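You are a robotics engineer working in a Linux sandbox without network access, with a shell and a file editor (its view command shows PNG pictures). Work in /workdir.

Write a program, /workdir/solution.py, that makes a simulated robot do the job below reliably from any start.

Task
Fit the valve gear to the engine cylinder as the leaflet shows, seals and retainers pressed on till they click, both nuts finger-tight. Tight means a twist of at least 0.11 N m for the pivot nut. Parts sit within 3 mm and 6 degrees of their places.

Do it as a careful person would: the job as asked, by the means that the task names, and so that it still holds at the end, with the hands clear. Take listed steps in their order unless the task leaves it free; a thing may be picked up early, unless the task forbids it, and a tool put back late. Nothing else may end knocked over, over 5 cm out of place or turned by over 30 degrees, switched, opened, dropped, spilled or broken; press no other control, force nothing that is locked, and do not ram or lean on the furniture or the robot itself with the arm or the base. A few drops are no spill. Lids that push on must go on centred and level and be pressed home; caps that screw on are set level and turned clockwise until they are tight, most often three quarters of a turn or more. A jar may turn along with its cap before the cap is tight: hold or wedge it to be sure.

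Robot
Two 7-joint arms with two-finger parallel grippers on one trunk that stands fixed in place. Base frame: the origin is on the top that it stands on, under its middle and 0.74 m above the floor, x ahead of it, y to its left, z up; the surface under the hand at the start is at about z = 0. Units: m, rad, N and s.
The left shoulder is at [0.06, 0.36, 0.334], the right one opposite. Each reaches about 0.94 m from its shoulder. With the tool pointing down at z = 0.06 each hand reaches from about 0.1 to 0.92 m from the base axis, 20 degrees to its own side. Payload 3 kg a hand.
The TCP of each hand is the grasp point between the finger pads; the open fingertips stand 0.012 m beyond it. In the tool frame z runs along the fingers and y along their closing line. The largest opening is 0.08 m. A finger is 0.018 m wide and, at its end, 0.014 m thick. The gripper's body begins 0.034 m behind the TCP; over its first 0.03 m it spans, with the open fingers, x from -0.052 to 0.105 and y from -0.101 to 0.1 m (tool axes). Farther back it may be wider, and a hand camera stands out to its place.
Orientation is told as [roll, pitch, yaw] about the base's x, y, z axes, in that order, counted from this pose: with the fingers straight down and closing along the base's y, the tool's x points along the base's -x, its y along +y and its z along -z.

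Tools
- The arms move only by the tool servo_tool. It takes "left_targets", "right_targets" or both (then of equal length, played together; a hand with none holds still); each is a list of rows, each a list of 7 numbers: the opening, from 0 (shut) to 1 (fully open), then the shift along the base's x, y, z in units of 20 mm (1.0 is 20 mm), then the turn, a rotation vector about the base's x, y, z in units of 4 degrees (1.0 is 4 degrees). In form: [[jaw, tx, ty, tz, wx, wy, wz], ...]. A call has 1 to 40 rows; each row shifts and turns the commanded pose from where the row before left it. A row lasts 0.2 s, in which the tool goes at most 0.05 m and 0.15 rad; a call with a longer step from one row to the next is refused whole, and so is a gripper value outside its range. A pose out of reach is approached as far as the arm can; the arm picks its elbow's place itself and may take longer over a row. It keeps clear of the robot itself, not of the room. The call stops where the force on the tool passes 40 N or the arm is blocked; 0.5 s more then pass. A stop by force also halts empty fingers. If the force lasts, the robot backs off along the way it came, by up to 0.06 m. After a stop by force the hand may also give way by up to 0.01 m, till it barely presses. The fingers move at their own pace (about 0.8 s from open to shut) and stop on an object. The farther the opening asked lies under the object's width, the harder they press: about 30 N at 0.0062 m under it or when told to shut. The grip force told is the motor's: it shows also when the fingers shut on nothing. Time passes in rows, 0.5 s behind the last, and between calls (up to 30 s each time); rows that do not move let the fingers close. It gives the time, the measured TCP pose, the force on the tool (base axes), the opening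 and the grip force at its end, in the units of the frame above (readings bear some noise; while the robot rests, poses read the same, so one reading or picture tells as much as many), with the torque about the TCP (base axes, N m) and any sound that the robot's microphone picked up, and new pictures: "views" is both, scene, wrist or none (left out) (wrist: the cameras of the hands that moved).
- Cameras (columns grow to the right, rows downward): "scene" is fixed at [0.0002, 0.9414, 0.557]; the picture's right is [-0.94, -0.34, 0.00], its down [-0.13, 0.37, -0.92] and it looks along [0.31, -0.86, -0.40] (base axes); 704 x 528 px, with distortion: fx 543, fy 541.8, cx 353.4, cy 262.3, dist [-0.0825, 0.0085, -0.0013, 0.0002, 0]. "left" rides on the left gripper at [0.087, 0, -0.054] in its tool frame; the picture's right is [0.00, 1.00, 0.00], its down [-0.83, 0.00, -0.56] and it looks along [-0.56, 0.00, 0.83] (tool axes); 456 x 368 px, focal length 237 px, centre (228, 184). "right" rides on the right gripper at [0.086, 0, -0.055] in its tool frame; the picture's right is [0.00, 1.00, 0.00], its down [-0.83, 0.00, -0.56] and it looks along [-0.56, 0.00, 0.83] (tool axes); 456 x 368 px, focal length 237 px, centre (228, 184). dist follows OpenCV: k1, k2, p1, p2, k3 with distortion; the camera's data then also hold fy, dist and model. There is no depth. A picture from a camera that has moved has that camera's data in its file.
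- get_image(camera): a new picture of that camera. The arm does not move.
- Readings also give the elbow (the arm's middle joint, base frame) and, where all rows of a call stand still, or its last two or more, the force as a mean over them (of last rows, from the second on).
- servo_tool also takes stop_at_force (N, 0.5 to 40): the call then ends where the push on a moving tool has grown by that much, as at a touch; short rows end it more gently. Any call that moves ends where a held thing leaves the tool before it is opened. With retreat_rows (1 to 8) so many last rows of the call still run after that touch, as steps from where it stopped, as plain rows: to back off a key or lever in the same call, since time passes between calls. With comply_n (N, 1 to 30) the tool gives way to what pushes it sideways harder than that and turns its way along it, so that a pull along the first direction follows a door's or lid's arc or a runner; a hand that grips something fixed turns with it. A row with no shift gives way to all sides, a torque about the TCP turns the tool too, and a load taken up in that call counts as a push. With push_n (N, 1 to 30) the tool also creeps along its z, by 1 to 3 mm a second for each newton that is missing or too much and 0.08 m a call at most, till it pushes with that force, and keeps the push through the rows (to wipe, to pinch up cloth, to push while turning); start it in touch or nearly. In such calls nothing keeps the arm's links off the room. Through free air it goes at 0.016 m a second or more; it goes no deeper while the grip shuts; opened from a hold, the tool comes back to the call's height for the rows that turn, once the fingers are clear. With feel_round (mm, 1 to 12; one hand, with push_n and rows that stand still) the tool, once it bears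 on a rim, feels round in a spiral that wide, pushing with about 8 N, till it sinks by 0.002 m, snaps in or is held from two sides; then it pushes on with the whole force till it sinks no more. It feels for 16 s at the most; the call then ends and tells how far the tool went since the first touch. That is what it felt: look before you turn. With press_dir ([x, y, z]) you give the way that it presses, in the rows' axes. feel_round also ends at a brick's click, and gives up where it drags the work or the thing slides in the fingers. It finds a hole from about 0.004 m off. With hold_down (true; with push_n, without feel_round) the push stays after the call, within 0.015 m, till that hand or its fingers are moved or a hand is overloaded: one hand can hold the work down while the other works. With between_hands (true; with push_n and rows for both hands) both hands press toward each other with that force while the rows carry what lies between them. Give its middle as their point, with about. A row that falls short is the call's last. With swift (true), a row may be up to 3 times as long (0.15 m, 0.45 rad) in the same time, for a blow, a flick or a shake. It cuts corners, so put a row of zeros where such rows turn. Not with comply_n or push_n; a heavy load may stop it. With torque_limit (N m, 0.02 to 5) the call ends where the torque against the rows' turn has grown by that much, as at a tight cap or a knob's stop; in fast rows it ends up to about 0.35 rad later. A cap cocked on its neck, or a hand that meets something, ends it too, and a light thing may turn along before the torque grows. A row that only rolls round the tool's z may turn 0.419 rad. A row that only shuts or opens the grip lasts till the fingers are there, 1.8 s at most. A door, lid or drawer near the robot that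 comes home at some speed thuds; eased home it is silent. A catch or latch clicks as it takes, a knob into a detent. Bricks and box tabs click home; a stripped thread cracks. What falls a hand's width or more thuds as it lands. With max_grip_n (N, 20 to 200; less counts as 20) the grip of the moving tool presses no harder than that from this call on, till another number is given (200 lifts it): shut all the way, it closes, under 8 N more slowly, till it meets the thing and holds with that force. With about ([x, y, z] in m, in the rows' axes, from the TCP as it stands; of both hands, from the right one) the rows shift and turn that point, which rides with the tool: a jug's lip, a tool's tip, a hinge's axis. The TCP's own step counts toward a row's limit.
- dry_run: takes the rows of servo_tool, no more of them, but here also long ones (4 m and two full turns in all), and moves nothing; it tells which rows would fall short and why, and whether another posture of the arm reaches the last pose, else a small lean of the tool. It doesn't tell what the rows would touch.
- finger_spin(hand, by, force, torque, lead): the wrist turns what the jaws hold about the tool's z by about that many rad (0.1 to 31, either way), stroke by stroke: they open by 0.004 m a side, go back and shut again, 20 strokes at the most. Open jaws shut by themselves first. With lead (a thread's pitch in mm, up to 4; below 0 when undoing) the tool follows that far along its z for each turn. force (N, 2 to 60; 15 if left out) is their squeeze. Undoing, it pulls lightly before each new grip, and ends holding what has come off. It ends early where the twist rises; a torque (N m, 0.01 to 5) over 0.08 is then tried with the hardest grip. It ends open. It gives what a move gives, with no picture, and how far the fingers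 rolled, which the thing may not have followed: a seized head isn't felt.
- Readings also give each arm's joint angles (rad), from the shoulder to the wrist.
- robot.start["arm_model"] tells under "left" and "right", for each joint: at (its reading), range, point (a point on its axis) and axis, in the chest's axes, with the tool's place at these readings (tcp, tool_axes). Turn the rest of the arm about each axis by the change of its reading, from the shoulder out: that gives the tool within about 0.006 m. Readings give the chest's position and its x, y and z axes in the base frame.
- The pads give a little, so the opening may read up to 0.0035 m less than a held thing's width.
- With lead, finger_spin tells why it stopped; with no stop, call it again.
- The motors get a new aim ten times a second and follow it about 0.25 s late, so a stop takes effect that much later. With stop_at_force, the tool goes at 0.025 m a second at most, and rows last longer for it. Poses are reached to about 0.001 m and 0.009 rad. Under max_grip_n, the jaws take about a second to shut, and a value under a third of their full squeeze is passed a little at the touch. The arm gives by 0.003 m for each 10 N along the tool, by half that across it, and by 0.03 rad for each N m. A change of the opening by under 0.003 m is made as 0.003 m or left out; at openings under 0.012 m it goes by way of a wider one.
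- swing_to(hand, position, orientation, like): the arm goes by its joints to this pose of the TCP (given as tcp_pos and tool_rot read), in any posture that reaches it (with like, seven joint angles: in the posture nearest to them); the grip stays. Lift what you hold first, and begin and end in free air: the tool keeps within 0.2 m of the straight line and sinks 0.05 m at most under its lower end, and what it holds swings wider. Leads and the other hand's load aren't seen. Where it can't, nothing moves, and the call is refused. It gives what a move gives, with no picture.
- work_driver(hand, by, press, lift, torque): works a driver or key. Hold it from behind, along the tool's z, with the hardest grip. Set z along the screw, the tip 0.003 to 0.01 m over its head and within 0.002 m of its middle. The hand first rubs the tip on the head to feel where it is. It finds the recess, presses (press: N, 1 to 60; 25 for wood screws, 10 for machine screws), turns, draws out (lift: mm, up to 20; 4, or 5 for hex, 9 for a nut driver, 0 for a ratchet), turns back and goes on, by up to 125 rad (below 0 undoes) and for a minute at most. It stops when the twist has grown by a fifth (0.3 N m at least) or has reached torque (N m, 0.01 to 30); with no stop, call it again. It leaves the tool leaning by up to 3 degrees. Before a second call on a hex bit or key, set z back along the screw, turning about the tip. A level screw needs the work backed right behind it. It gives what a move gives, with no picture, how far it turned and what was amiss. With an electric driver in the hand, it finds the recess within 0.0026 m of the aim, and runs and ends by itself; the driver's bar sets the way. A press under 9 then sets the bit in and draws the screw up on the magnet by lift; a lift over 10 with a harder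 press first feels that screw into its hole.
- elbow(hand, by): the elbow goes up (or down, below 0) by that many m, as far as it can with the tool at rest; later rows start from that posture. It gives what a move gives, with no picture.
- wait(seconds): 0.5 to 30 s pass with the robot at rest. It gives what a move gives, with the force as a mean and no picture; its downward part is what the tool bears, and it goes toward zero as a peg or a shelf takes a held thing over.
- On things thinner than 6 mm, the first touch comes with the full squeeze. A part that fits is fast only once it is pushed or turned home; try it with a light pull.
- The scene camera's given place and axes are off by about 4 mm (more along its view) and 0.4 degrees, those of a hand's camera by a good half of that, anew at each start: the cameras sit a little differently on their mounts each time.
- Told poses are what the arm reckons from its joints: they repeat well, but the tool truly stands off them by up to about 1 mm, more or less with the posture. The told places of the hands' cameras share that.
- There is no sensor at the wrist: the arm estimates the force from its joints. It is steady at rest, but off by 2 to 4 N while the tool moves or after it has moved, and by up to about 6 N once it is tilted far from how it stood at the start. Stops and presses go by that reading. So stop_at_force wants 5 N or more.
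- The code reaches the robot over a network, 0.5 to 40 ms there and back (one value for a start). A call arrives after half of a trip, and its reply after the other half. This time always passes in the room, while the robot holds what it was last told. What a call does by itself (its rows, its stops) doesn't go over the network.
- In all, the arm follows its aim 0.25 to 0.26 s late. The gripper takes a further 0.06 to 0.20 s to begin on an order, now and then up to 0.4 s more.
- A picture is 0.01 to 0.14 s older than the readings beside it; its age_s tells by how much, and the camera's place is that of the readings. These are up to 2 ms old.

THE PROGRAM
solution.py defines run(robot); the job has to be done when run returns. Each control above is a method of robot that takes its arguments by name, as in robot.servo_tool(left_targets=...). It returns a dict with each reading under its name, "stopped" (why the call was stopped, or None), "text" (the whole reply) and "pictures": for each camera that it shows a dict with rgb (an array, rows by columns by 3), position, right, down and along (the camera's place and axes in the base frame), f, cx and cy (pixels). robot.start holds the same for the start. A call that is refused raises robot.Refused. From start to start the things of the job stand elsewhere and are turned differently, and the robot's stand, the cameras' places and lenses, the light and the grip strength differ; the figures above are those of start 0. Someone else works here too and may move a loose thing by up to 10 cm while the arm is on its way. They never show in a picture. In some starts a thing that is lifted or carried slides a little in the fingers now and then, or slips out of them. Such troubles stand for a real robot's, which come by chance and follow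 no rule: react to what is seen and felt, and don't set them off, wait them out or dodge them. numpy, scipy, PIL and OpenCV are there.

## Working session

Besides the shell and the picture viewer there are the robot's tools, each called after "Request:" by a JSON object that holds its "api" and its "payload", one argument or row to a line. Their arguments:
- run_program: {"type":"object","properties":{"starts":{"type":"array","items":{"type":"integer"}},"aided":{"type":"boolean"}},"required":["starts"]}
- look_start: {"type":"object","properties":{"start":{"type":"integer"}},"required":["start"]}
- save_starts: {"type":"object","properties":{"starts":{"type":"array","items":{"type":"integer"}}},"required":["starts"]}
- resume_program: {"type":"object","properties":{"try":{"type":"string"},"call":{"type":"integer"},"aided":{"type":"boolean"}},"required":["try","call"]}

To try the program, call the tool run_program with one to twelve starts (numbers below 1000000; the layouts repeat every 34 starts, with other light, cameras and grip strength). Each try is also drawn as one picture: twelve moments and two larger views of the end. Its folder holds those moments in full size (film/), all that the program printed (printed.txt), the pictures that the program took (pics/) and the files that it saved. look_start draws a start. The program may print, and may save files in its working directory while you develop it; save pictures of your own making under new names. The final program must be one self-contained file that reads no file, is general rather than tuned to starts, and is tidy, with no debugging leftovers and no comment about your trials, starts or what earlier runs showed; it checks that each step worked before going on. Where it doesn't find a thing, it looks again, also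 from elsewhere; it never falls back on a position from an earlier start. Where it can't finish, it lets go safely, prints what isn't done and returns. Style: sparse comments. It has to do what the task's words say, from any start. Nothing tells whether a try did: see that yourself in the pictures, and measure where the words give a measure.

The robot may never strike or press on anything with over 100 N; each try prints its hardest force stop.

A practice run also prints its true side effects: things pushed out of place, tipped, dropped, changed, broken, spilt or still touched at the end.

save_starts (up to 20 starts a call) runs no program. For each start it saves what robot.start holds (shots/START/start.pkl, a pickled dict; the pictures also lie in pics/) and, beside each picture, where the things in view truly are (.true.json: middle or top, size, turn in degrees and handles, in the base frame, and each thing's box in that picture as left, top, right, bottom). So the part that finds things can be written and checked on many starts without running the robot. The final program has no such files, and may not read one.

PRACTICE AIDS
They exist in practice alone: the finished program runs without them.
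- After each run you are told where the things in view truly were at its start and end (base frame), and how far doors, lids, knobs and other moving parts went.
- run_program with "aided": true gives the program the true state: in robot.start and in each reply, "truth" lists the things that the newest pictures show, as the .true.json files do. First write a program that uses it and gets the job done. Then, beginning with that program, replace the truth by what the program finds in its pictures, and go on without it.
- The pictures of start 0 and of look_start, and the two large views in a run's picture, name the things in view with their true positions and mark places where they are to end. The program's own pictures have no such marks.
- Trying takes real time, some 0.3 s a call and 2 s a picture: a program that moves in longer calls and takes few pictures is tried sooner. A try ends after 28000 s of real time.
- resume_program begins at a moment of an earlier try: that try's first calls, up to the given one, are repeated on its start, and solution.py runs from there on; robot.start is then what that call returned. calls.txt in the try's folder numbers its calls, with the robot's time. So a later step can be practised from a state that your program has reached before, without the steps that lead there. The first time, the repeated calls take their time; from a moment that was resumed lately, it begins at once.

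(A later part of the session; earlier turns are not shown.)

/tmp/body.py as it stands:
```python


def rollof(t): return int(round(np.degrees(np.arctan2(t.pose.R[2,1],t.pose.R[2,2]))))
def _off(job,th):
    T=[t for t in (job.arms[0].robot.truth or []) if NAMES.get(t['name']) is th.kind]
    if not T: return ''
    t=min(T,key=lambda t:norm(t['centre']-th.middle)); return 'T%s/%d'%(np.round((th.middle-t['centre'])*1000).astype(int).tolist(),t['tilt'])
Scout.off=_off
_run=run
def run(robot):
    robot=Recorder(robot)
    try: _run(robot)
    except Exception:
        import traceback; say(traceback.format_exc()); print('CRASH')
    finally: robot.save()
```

View /workdir/v/a.png

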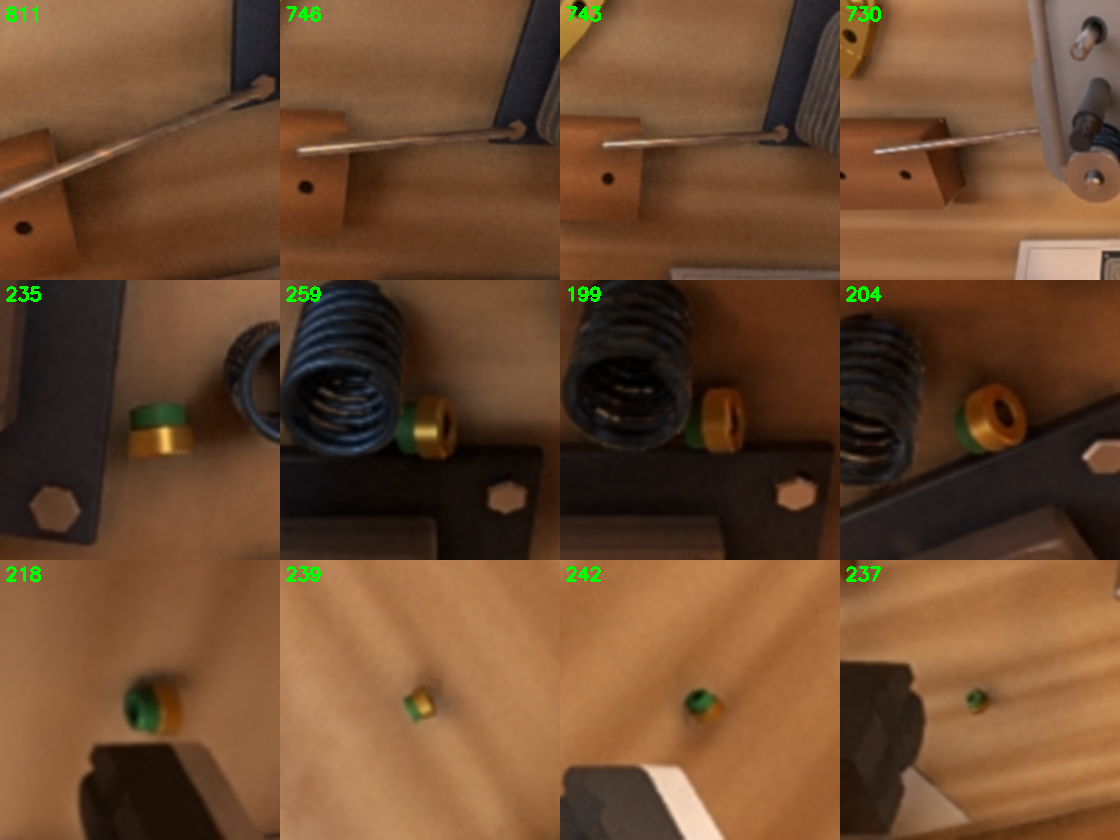

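```bash
cd /workdir && cp tools/body.py /tmp/body.py; sh tools/mk.sh; wc -l src/*.py; cat src/55_scout.py
```

```text
  100 src/10_geom.py
  100 src/20_shape.py
   48 src/25_models.py
  192 src/30_view.py
  186 src/35_body.py
  143 src/37_parts.py
  133 src/40_arm.py
   92 src/45_sight.py
  106 src/46_find.py
  345 src/50_plan.py
  263 src/55_scout.py
  281 src/60_job.py
 1989 total


ALL_ROUND = np.array([0, 0.6, -0.6, 1.3, -1.3, 2.2, -2.2, 3.1])
SURVEY = [(-0.13, 0.25), (0.13, 0.25), (0.13, 0), (-0.13, 0), (-0.13, -0.25), (0.13, -0.25)]
OUTSKIRTS = [(0.3, -0.3), (0.05, -0.5), (-0.22, -0.4), (-0.24, -0.05), (0, -0.12), (0, 0.13), (-0.2, 0.3), (0.15, 0.36)]
ALL_OVER = [(0, 0.5, 0), (-1, 0.1, 0), (0, 0.1, 0.3), (1, 0.1, 0), (0, 0, 0), (2, 0.1, 0), (-2, 0.1, 0),
            (0.5, 0.4, -0.2)]
BETWEEN_POSTS = [(0, 0, 0), (-1.2, 0, 0), (1.2, 0, 0), (np.pi, 0, 0), (0, 0.4, 0)]
PLAIN = 0.5


class Scout:
    """Moves the arms through free air and keeps the knowledge of the bench up to date."""

    def __init__(self, robot):
        self.arms = [Arm(robot, "left"), Arm(robot, "right")]
        self.bench = Bench()
        self.planner = Planner(self.bench, self.arms)
        self.busy = self.arms[1]
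        self.views = [View(robot.start["pictures"][arm.name], arm) for arm in self.arms]
        self.doubted, self.sought = [], []

    def travel(self, arm, joints, path=()):
        """Swings the arm to the head of the path, once the other one is out of the way."""
        arm.withdraw()
        if arm is not self.busy:
            self.travel(self.busy, HOME)
            self.busy = arm
        self.planner.attempt, shunned = path and (arm, path[-1], joints), []
        for _ in range(4):
            stops = self.planner.way(arm, joints, shunned)
            for via in stops or ():
                if not arm.swing(via, *path[:via is joints]):
                    shunned.append((arm.joints + via) / 2)
                    break
            else:
                if stops and (not path[1:] or arm.reaches(path[1:])):
                    arm.shaft = path
                    return
                break
        self.planner.note_failure()
        raise Trouble("the arm can't get there")

    def visit(self, target, ranges, yaws, leans, arms=None):
        """A list with a picture of the target from the first open viewpoint, if there is one."""
        for _ in range(3):
            found = self.planner.viewpoint(arms or sorted(self.arms, key=lambda arm: arm is not self.busy),
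                                           target, ranges, yaws, leans)
            if not found:
                break
            arm, path, joints = found
            self.calibrate(arm)
            try:
                self.travel(arm, joints, path)
                if arm.jaw < WIDEST:
                    arm.grip(WIDEST)
                if path[1:]:
                    arm.creep(path[-1])
                return [arm.look()]
            except Trouble as trouble:
                say('  visit', trouble)
                self.planner.note_failure()
            finally:
                arm.withdraw()
        return []

    def fixed_pieces(self):
        return self.bench.fixtures() + [piece for arm in self.arms for piece in arm.body.stand_pieces]

    def masked(self, views, thing=None):
        """Covers the fixed things in the pictures, but not where the part is in front of them."""
        pieces = self.fixed_pieces()
        for view in views:
            for piece in pieces:
                view.cover(piece)
            if thing:
                sight_line = chain(thing.middle + 0.015 * unit(view.camera.p - thing.middle), view.camera.p, 0.006, 0.005)
                if gap_between(sight_line, np.vstack(pieces)) > 0:
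                    view.uncover(thing.solid + (0, 0, 0, 0.004))
        return views

    def find_work(self):
        bench, first, views = self.bench, self.views, []
        for count, (x, y) in enumerate([(0.33, 0.35), (0.33, -0.05), (0.4, 0.15), (0.3, 0.5), (0.3, -0.25)]):
            views += self.visit(np.array([x, y, 0]), (0.5, 0.45), (0, 0.4, -0.4), (0.6, 0.4), self.arms[:1])
            if count and views:
                bench.engine = bench.engine or find_engine(views)
            if bench.engine:
                bench.leaflet = find_leaflet(views + first, bench.engine)
                bench.holder = find_holder(views, bench.engine)
            if bench.leaflet:
                break
        if not bench.engine:
            raise Trouble("the engine is not to be seen")
        self.calibrate(self.arms[0])
        bench.engine = self.arms[0].engine
        self.survey(KINDS[0], views)

    def engine_views(self, arm, stances):
        """Close pictures of the engine, each with the hand at a yaw, a lean and a roll."""
        engine, solid = self.bench.engine, self.planner.obstacles(arm)
        for yaw, lean, roll in stances:
            for extra, back in itertools.product((0, 0.25, -0.25), (0, 0.03)):
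                pose = engine @ Pose(turn(0, 0, yaw) @ (0.035 - back, 0, 0.225), attitude(yaw, lean + extra, roll))
                joints, cost = self.planner.route(arm, [pose], WIDEST, solid)
                if cost < 1.0:
                    with contextlib.suppress(Trouble):
                        self.travel(arm, joints, [pose])
                        if arm.jaw < WIDEST:
                            arm.grip(WIDEST)
                        yield arm.look()
                    break

    def calibrate(self, arm):
        """Learns, once, how the arm's camera sits."""
        engine, views = self.bench.engine, []
        if arm.engine or not engine:
            return
        for view in self.engine_views(arm, ALL_OVER):
            views.append(view)
            if len(views) >= 5:
                fix, found, support = calibrate(engine, views, self.bench.fitted)
                say('calib', arm.name, fix.p * 1000, turn_of(fix.R) * 1000, (found.p - engine.p) * 1000, found.yaw * 1000, support)
                if support.mean() > 0.35:
                    arm.fix, arm.engine = fix, found
                    return
        arm.fix, arm.engine = calibrate(engine, views, self.bench.fitted)[:2] if len(views) > 2 else (Pose(), engine)
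        say('calib poor', arm.name, len(views))

    def survey(self, wanted, views=()):
        """Finds the loose parts anew; looks farther afield where the wanted ones don't show plainly."""
        bench, views, turned = self.bench, list(views), (0, 0, 0.9, -0.9)[len(self.sought) % 4]
        self.sought.append(wanted)
        self.views, standing = [], None
        low, high = (0, bench.engine.p[1] - 0.65), bench.engine.p[:2] + (0.4, 0.42)
        for targets in (SURVEY, OUTSKIRTS):
            for x, y in targets:
                views += self.visit(bench.engine((x, y, 0)), (0.33, 0.4), ALL_ROUND + turned, (0.6, 0.35, 0.1, 0.8))
            for view in views:
                view.clear = view.beside_fingers.copy()
            standing = standing or self.rods_in_holder(views)
            self.views = self.masked(views)
            chart = Chart(views, low, high)
            bench.loose = []
            for kind in ROCKER, SEAL, SPRING, NUT, RETAINER, ROD:
                if bench.free(kind):
                    found = self.candidates(kind, chart) + standing * (kind is ROD)
                    bench.loose += sorted(found, key=operator.attrgetter("merit"))[-len(bench.free(kind)):]
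            for thing in bench.loose:
                thing.moved = thing.kind is wanted and len(self.sought) > 1
            bench.clutter = find_clutter(views, self.fixed_pieces() + [thing.solid for thing in bench.loose], low, high)
            say('survey', len(views), [(t.kind.name[:3], round(float(t.merit), 2), self.off(t)) for t in bench.loose], len(bench.clutter))
            if not self.short_of(wanted):
                break

    def short_of(self, kind):
        found = [thing for thing in self.bench.loose if thing.kind is kind and thing.merit > PLAIN]
        return len(found) < len(self.bench.free(kind))

    def rods_in_holder(self, views):
        bench, close = self.bench, []
        if bench.free(ROD):
            bench.holder = find_holder(views, bench.engine) or bench.holder
            for yaw in (0.3, -0.4) if bench.holder else ():
                close += self.visit(bench.holder((0, 0, 0.07)), (0.28, 0.33), ALL_ROUND + yaw, (0, 0.25))
        if not close:
            return []
        guesses = [bench.holder.shifted(by) for by in block((-12, 0, 12), range(-18, 19, 9), (0,))]
        bench.holder = best_placed(HOLDER, views + close, guesses) or bench.holder
        fits = [sight_thing(Thing(ROD, bench.holder @ Pose(foot)), close, 0.002, 1e-6)
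                for foot in block((0,), SOCKETS, (6,))]
        say('  holder', (bench.holder.p - bench.engine.p) * 1000, [support for rod, support in fits])
        return [Thing(ROD, rod.pose, 2 * support.mean() - self.doubt(rod)) for rod, support in fits]

    def far_out(self, thing):
        """Whether it lies by the wall, or where the parts of the next job begin."""
        x, y, _ = self.bench.engine.inverse()(thing.middle)
        return bool(x > 0.34 or y < -0.4)

    def doubt(self, thing):
        """What speaks against a part's being there: a place far out, or one that was tried in vain."""
        return 0.25 * self.far_out(thing) \
            + 0.15 * sum(kind is thing.kind and norm(place - thing.middle) < 0.015 for kind, place in self.doubted)

    def nearest_views(self, thing):
        views = [view for view in self.views if view.shows(thing)]
        return sorted(views, key=lambda view: norm(view.camera.p - thing.middle))[:3]

    def candidates(self, kind, chart):
        """What may be parts of this kind, each rated by its colour and its edges."""
        found = [Thing(kind, kind.lying(place, yaw, kind.rolls[0]), merit / 2)
                 for merit, place, yaw in chart.spots(kind, self.bench.loose)]
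        for thing in found:
            thing.merit -= self.doubt(thing)
        found = sorted(found, key=operator.attrgetter("merit"))[-6:]
        for thing in found:
            views = self.nearest_views(thing)
            alike = [thing.pose, thing.pose @ (Pose.flat(0, 0, 0, kind.period / 2) if kind.period else kind.upturned)]
            thing.merit += max(sight_thing(Thing(kind, pose), views)[1].mean() for pose in alike) / 2 if views else 0.1
        return found

    def identify(self, thing):
        """Finds out just where and how the part lies, from closer by till that is plain."""
        kind, close, ranking = thing.kind, [], []
        if kind is ROD and thing.upright:
            return
        views, strict = self.nearest_views(thing), self.far_out(thing)
        for turned in (0, 1.7, -1.7, None):
            if len(views) > 1:
                if close:
                    chart = Chart(close, thing.middle[:2] - 0.1, thing.middle[:2] + 0.1)
                    spots = chart.spots(kind, [other for other in self.bench.loose if other is not thing])
                    if spots:
                        _, place, yaw = max(spots, key=lambda spot: spot[0] - 2 * norm(spot[1] - thing.middle))
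                        thing.pose = kind.lying(place, yaw, kind.rolls[0])
                ranking, seen_in = ways_to_lie(thing, views), views
                say('  lies', len(close), [(rollof(t), round(float(m), 2)) for m, t in ranking], self.off(ranking[0][1]))
                if ranking[0][0] > max(1.1, *[merit + 0.17 for merit, _ in ranking[1:]], 0) and (close or not (thing.moved or strict)):
                    break
            if turned is not None:
                first = close[0].tool.yaw - np.pi if close else 0
                close += self.masked(self.visit(thing.middle, (0.16, 0.2, 0.25, 0.3), first + turned + ALL_ROUND, (-0.1, 0.1, 0.4)), thing)
                views = close if len(close) > 1 else []
        say('  support', kind.name, len(close), ranking and round(ranking[0][0], 2), ranking and sight_thing(ranking[0][1], seen_in)[1].mean())
        if not ranking or ranking[0][0] < 0.7 + 0.45 * strict \
                or sight_thing(ranking[0][1], seen_in)[1].mean() < 0.36 + 0.16 * strict:
            self.doubted.append((kind, thing.middle))
            raise Lost(f"no {kind.name} lies where one seemed to")
        thing.pose, thing.moved = ranking[0][1].pose, False
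        if thing.upright:
            thing.pose = Pose.flat(*thing.pose.p, thing.pose.yaw)

    def post_views(self, arm):
        return list(itertools.islice(self.engine_views(arm, BETWEEN_POSTS), 3))

    def on_post(self, kind, side, views):
        """The part that the pictures show on the post, or None."""
        fits, engine = [], views[0].arm.engine
        if kind is ROD:
            rod = Thing(ROD, engine @ ROD.place(side))
            support = fit_edges(ROD_END, views, lambda values, view: view.camera.inverse() @ rod.pose.shifted(values),
                                np.zeros(3), (5e-4, 5e-4, 0.001), search=True)[1]
            say('  rod end', side, support)
            return rod if np.sort(support)[-2:].mean() > 0.45 else None
        for height in np.arange(kind.rest, kind.entry, 0.005):
            for yaw in (0, 0.35, -0.35) if kind.period else (0,):
                guess = Thing(kind, engine @ kind.place(side, height) @ Pose.flat(0, 0, 0, yaw))
                thing, support = sight_thing(guess, views, 0.0007, 0.1, 0.01, 0.002)
                fits.append((np.sort(support + [overlap(thing, view, 0) for view in views])[-2:].mean(), thing))
        merit, thing = max(fits, key=operator.itemgetter(0))
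        say('  on post', len(views), kind.name, side, round(merit, 2), (engine @ kind.place(side)).inverse()(thing.pose.p) * 1000, round(np.degrees(wrap(thing.pose.yaw - engine.yaw)), 1), self.off(thing))
        return thing if merit > 0.65 else None

    def seated(self, arm, kind, side):
        """Whether the part is seen in its place: from where the hand is, or else from round about."""
        def shown(views):
            thing = views and self.on_post(kind, side, views)
            return bool(thing) and thing.pose.p[2] - arm.engine.p[2] < kind.rest + 0.003

        if shown([arm.look()]):
            return True
        arm.withdraw()
        return shown(self.post_views(arm))
```

```bash
cd /workdir && cat src/60_job.py
```

```text
def way_left(arm, seat):
    """How far the held part is above its place on the post."""
    return seat.inverse()(arm.pose(arm.load.pose.p))[2] - arm.load.kind.rest


class Job(Scout):
    def pick(self, thing, grasp):
        arm, kind, planned, views = grasp.arm, thing.kind, thing.pose, []
        self.travel(arm, grasp.joints, grasp.path)
        arm.grip(grasp.opening)

        def sight():
            """Refines the part's pose; tells whether it may still be there."""
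            view = arm.look() if kind is ROD else self.masked([arm.look()], thing)[0]
            if kind is not ROD and not view.shows(thing):
                return True
            views.append(view)
            found, support = sight_thing(thing, views, twist=0.1 if kind.period or not thing.upright else 1e-6)
            say('  see', (found.middle - thing.middle) * 1000, support, round(overlap(found, view), 2), self.off(found))
            thing.pose = found.pose
            return support[-1] > 0.15 if kind is ROD else support[-1] + overlap(found, view) > 0.6

        there = True
        for pose in grasp.path[1:-2]:
            (arm.go if pose.p[2] > 0.14 else arm.creep)(thing.pose @ planned.inverse() @ pose)
            if pose.p[2] - grasp.tool.p[2] < 0.1 and abs(pose.p[2] - grasp.tool.p[2] - 0.06) > 0.01:
                there = sight()
        if not there:
            raise Lost(f"the {kind.name} is no longer there")
        tool = thing.pose @ planned.inverse() @ grasp.tool
        if hand_gap(tool, grasp.opening, self.bench.solid(thing)) < 0.0005:
            thing.moved = True
            raise Trouble("no room for the fingers")
        if not (arm.move(tool.raised(0.008), step=0.005, stop_at_force=10) and arm.move(tool, step=0.002, stop_at_force=10)):
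            raise Lost("the fingers met something")
        sight()
        offset = arm.pose.inverse()(thing.middle) - grasp.load.middle
        arm.grip(0)
        say('  grip', arm.opening, round(grasp.width, 4), offset * 1000)
        thing.moved = True
        if not -0.0045 < arm.opening - grasp.width < 0.002:
            arm.grip(grasp.opening)
            raise Lost(f"the fingers did not close on the {kind.name}")
        self.bench.loose.remove(thing)
        arm.load = Thing(kind, grasp.load.pose.shifted(offset * (1, 0, 1)))
        arm.load = sight_load(arm.load, arm.look())
        arm.withdraw()

    def set_down(self, arm):
        """Puts the held part on a free spot, as nearly upright as the hand allows."""
        staging = self.planner.staging(arm, self.bench.free(arm.load.kind)[0])
        if not staging:
            raise Trouble("no free spot on the bench")
        path, joints, thing = staging
        self.travel(arm, joints, path)
        arm.creep(path[-2])
        arm.move(path[-1], step=0.002, stop_at_force=7)
        arm.let_go(0.012)
        thing.moved = True
        self.bench.loose.append(thing)
        arm.withdraw()
        say('  staged', thing.middle * 1000, rollof(thing), self.off(thing))

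    def come_above(self, arm, load, side):
        """Brings the hand over the post. Gives the post's foot, turned as the part is to sit on it."""
        kind, views = load.kind, []
        yaw, joints, _ = self.planner.fitting(arm, load, side)
        if joints is None:
            raise Trouble("the post is out of reach")
        seat = kind.place(side, 0) @ Pose.flat(0, 0, 0, yaw)
        tool = arm.engine @ seat @ load.pose.inverse()
        self.travel(arm, joints, descent(tool.raised(kind.entry), travel_height(kind)))
        for lift in (0.045, 0.012):
            arm.go(tool.raised(kind.entry + lift))
            views.append(arm.look())
            if arm.load:
                views[-1].cover(moved(load.solid + (0, 0, 0, 0.001), views[-1].tool @ load.pose))
        engine, support = sight_engine(arm.engine, views, self.bench.fitted)
        say('  engine', (engine.p - arm.engine.p) * 1000, support)
        if arm.load:
            arm.load = sight_load(arm.load, views[-1])
            say('  held', self.off(Thing(kind, arm.pose @ arm.load.pose)))
        return engine @ seat

    def put_on(self, arm, seat):
        """Gets the held part started on its post. A rod's tip swings far if it tilts in the fingers."""
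        kind, held = arm.load.kind, arm.load.pose
        for miss in (0, 0.004, -0.004, 0.008, -0.008) if kind is ROD else (0, 0.001, -0.001):
            arm.settle(seat.shifted((miss, 0, kind.entry + 0.003)) @ held.inverse())
            if kind is NUT:
                arm.sink(0.011, 6)
            elif arm.sink(0.01, 7):
                arm.feel_round(3)
            height = kind.rest + way_left(arm, seat)
            say('  in', round((height - kind.entry) * 1000, 1), arm.stopped[:30], arm.heard)
            if height < kind.entry - 0.002:
                above = seat.raised(height - 0.01) @ held.inverse()
                if kind is ROD and norm((above.p - arm.aim.p)[:2]) > 0.002:
                    arm.move(arm.aim.raised(-0.005), above, step=0.002, stop_at_force=10)
                return
            arm.go(arm.aim.raised(0.006), step=0.003)
        raise Trouble(f"the {kind.name} does not go on")

    def slide_down(self, arm, seat):
        """Pushes the held part down its post and lets go; gives how far above its place it was then."""
        snaps = arm.load.kind in (SEAL, RETAINER)
        if way_left(arm, seat) > 0.007:
            arm.sink(way_left(arm, seat) - 0.006, 12, step=0.004)
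        say('  down', round(way_left(arm, seat) * 1000, 1), arm.stopped[:30])
        if way_left(arm, seat) < 0.009:
            arm.sink(way_left(arm, seat) + (0.015 if snaps else 0.008), 30 if snaps else 7)
        if way_left(arm, seat) > 0.0025 and not snaps:
            say('  feel', round(way_left(arm, seat) * 1000, 1))
            arm.feel_round(2)
        left = way_left(arm, seat)
        say('  home', round(left * 1000, 1), arm.stopped[:30], arm.heard)
        arm.let_go(0.006)
        return left

    def press(self, arm, kind, seat, left):
        """Presses a seal or retainer down with the fingertips, astride the valve's stem, till it clicks."""
        touch = seat @ Pose((0, 0, kind.rest + kind.height + 0.012), FINGERS_DOWN)
        for _ in range(3):
            if self.clicked():
                break
            arm.go(touch.raised(max(left, 0) + 0.007), step=0.005)
            arm.grip(0.009)
            if left > 0.003:
                arm.sink(left, 12, step=0.004)
            arm.sink(0.023, 34)
            left = arm.pose.p[2] - touch.p[2]
            say('  pressed', (arm.pose.p - touch.p) * 1000, arm.heard)
        if arm.jaw < 0.012:
            arm.go(arm.aim.raised(0.012), step=0.005)
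            arm.grip(0.02)
        return self.clicked()

    def clicked(self):
        return any("snap" in arm.heard for arm in self.arms)

    def tighten(self, arm, seat):
        """Runs the held nut down; tells whether it came tight, and no sooner than at the rocker arm."""
        start, turned = way_left(arm, seat), 0.0
        arm.load = None
        for _ in range(8):
            turned += arm.spin(by=31, force=15, torque=0.2, lead=PITCH)
            left = start - turned / (2 * np.pi) * PITCH * MM
            say('  spun', round(turned, 1), round(left * 1000, 1), arm.pose.p[2], arm.stopped[:40])
            if "nothing" in arm.stopped:
                break
            if "twist" in arm.stopped:
                if left < 0.003:
                    return True
                turned -= arm.spin(by=-min(turned + 1, 31), force=15, lead=-PITCH)
                arm.let_go(0.008)
            elif left < -0.008:
                break
            elif left < -0.003:
                arm.go(Pose(seat((0, 0, NUT.rest + NUT.hold + 0.003)), arm.aim.R), step=0.003)
        return False

    def make_fast(self, arm, seat, side):
        """Brings home the held part that is on its post."""
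        kind = arm.load.kind
        if kind is NUT:
            fast = self.tighten(arm, seat)
        elif kind in (SEAL, RETAINER):
            fast = self.press(arm, kind, seat, self.slide_down(arm, seat))
        else:
            self.slide_down(arm, seat)
        arm.move(arm.aim.raised(0.02), step=0.01)
        if kind in (SPRING, ROD, ROCKER):
            fast = self.seated(arm, kind, side)
        if not fast:
            raise Trouble(f"the {kind.name} is not home")
        self.bench.fitted.append((kind, side))
        self.planner.attempt = None
        for each in self.arms:
            each.heard = ""
        arm.withdraw()

    def fit_one(self, kind):
        """Takes a part of the kind and fits it, or else sets it down where it is easier to take."""
        side = self.bench.free(kind)[0]
        things = [thing for thing in self.bench.loose if thing.kind is kind]
        for thing in sorted(things, key=lambda thing: (thing.merit > PLAIN, thing.moved), reverse=True):
            if thing.merit < PLAIN and self.sought[-1] is not kind:
                continue
            self.identify(thing)
            grasp = self.planner.direct_grasp(thing, side, self.busy) or self.planner.any_grasp(thing)
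            if grasp:
                break
        else:
            raise Lost(f"no {kind.name} can be taken")
        say(kind.name, side, grasp.arm.name, grasp.direct, (thing.middle - self.bench.engine.p) * 1000, rollof(thing), 'lean %.2f' % np.arcsin(grasp.tool.R[2, 0]))
        arm = grasp.arm
        self.calibrate(arm)
        self.pick(thing, grasp)
        if grasp.direct:
            seat = self.come_above(arm, arm.load, side)
            self.put_on(arm, seat)
            self.make_fast(arm, seat, side)
        else:
            self.set_down(arm)

    def take_up(self, arm, thing, side):
        """Takes hold again of a part that sits on its post but is not fast, and brings it home."""
        kind = thing.kind
        load = Thing(kind, Pose((0, 0, kind.hold), FINGERS_DOWN).inverse())
        seat = self.come_above(arm, load, side)
        arm.grip(kind.width + (0.007 if kind is SPRING else 0.011))
        tool = seat.raised(seat.inverse()(thing.pose.p)[2]) @ load.pose.inverse()
        if not arm.move(tool, step=0.003, stop_at_force=10):
            raise Trouble("the fingers met something")
        arm.grip(0)
        say('  regrip', arm.opening)
        if abs(arm.opening - kind.width) > 0.003:
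            raise Lost(f"no {kind.name} is on the post")
        arm.load = load
        if kind is NUT and arm.move(tool.raised(0.02), step=0.002, stop_at_force=10):
            raise Trouble("the nut has not caught the thread")
        self.make_fast(arm, seat, side)

    def recover(self, kind, trouble):
        """Frees the hand and finds out where the parts are."""
        self.busy.withdraw()
        if self.busy.load:
            self.set_down(self.busy)
        if isinstance(trouble, Lost):
            self.survey(kind)
        if self.short_of(kind):
            arm = min(self.arms, key=lambda arm: norm(arm.body.shoulder - self.bench.engine.p) - 0.2 * (arm is self.busy))
            self.calibrate(arm)
            views = self.post_views(arm)
            for side in self.bench.free(kind) if views else ():
                thing = self.on_post(kind, side, views)
                if thing:
                    self.take_up(arm, thing, side)

    def fit_pair(self, kind):
        trouble = None
        for _ in range(24):
            if not self.bench.free(kind):
                return
            try:
                if trouble:
                    self.recover(kind, trouble)
                else:
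                    self.fit_one(kind)
                trouble = None
            except (Trouble, self.busy.robot.Refused) as new:
                say('TROUBLE', new, self.busy.pose.p, self.busy.stopped[:60])
                if not isinstance(new, Slip):
                    self.planner.note_failure()
                trouble = trouble if isinstance(trouble, Lost) else new
        raise Trouble(f"the {kind.name} would not go on")

    def clear_off(self):
        """Puts down what the hand still holds and parks the arm."""
        arm = self.busy
        with contextlib.suppress(Trouble, arm.robot.Refused):
            arm.withdraw()
            if arm.load:
                self.set_down(arm)
            self.travel(arm, HOME)


def run(robot):
    job = Job(robot)
    try:
        job.find_work()
        for kind in KINDS:
            job.fit_pair(kind)
    except (Trouble, robot.Refused) as trouble:
        print("Stopped:", trouble)
    job.clear_off()
    for kind in KINDS:
        if job.bench.free(kind):
            print(f"Not done: {len(job.bench.free(kind))} x {kind.name}")
```

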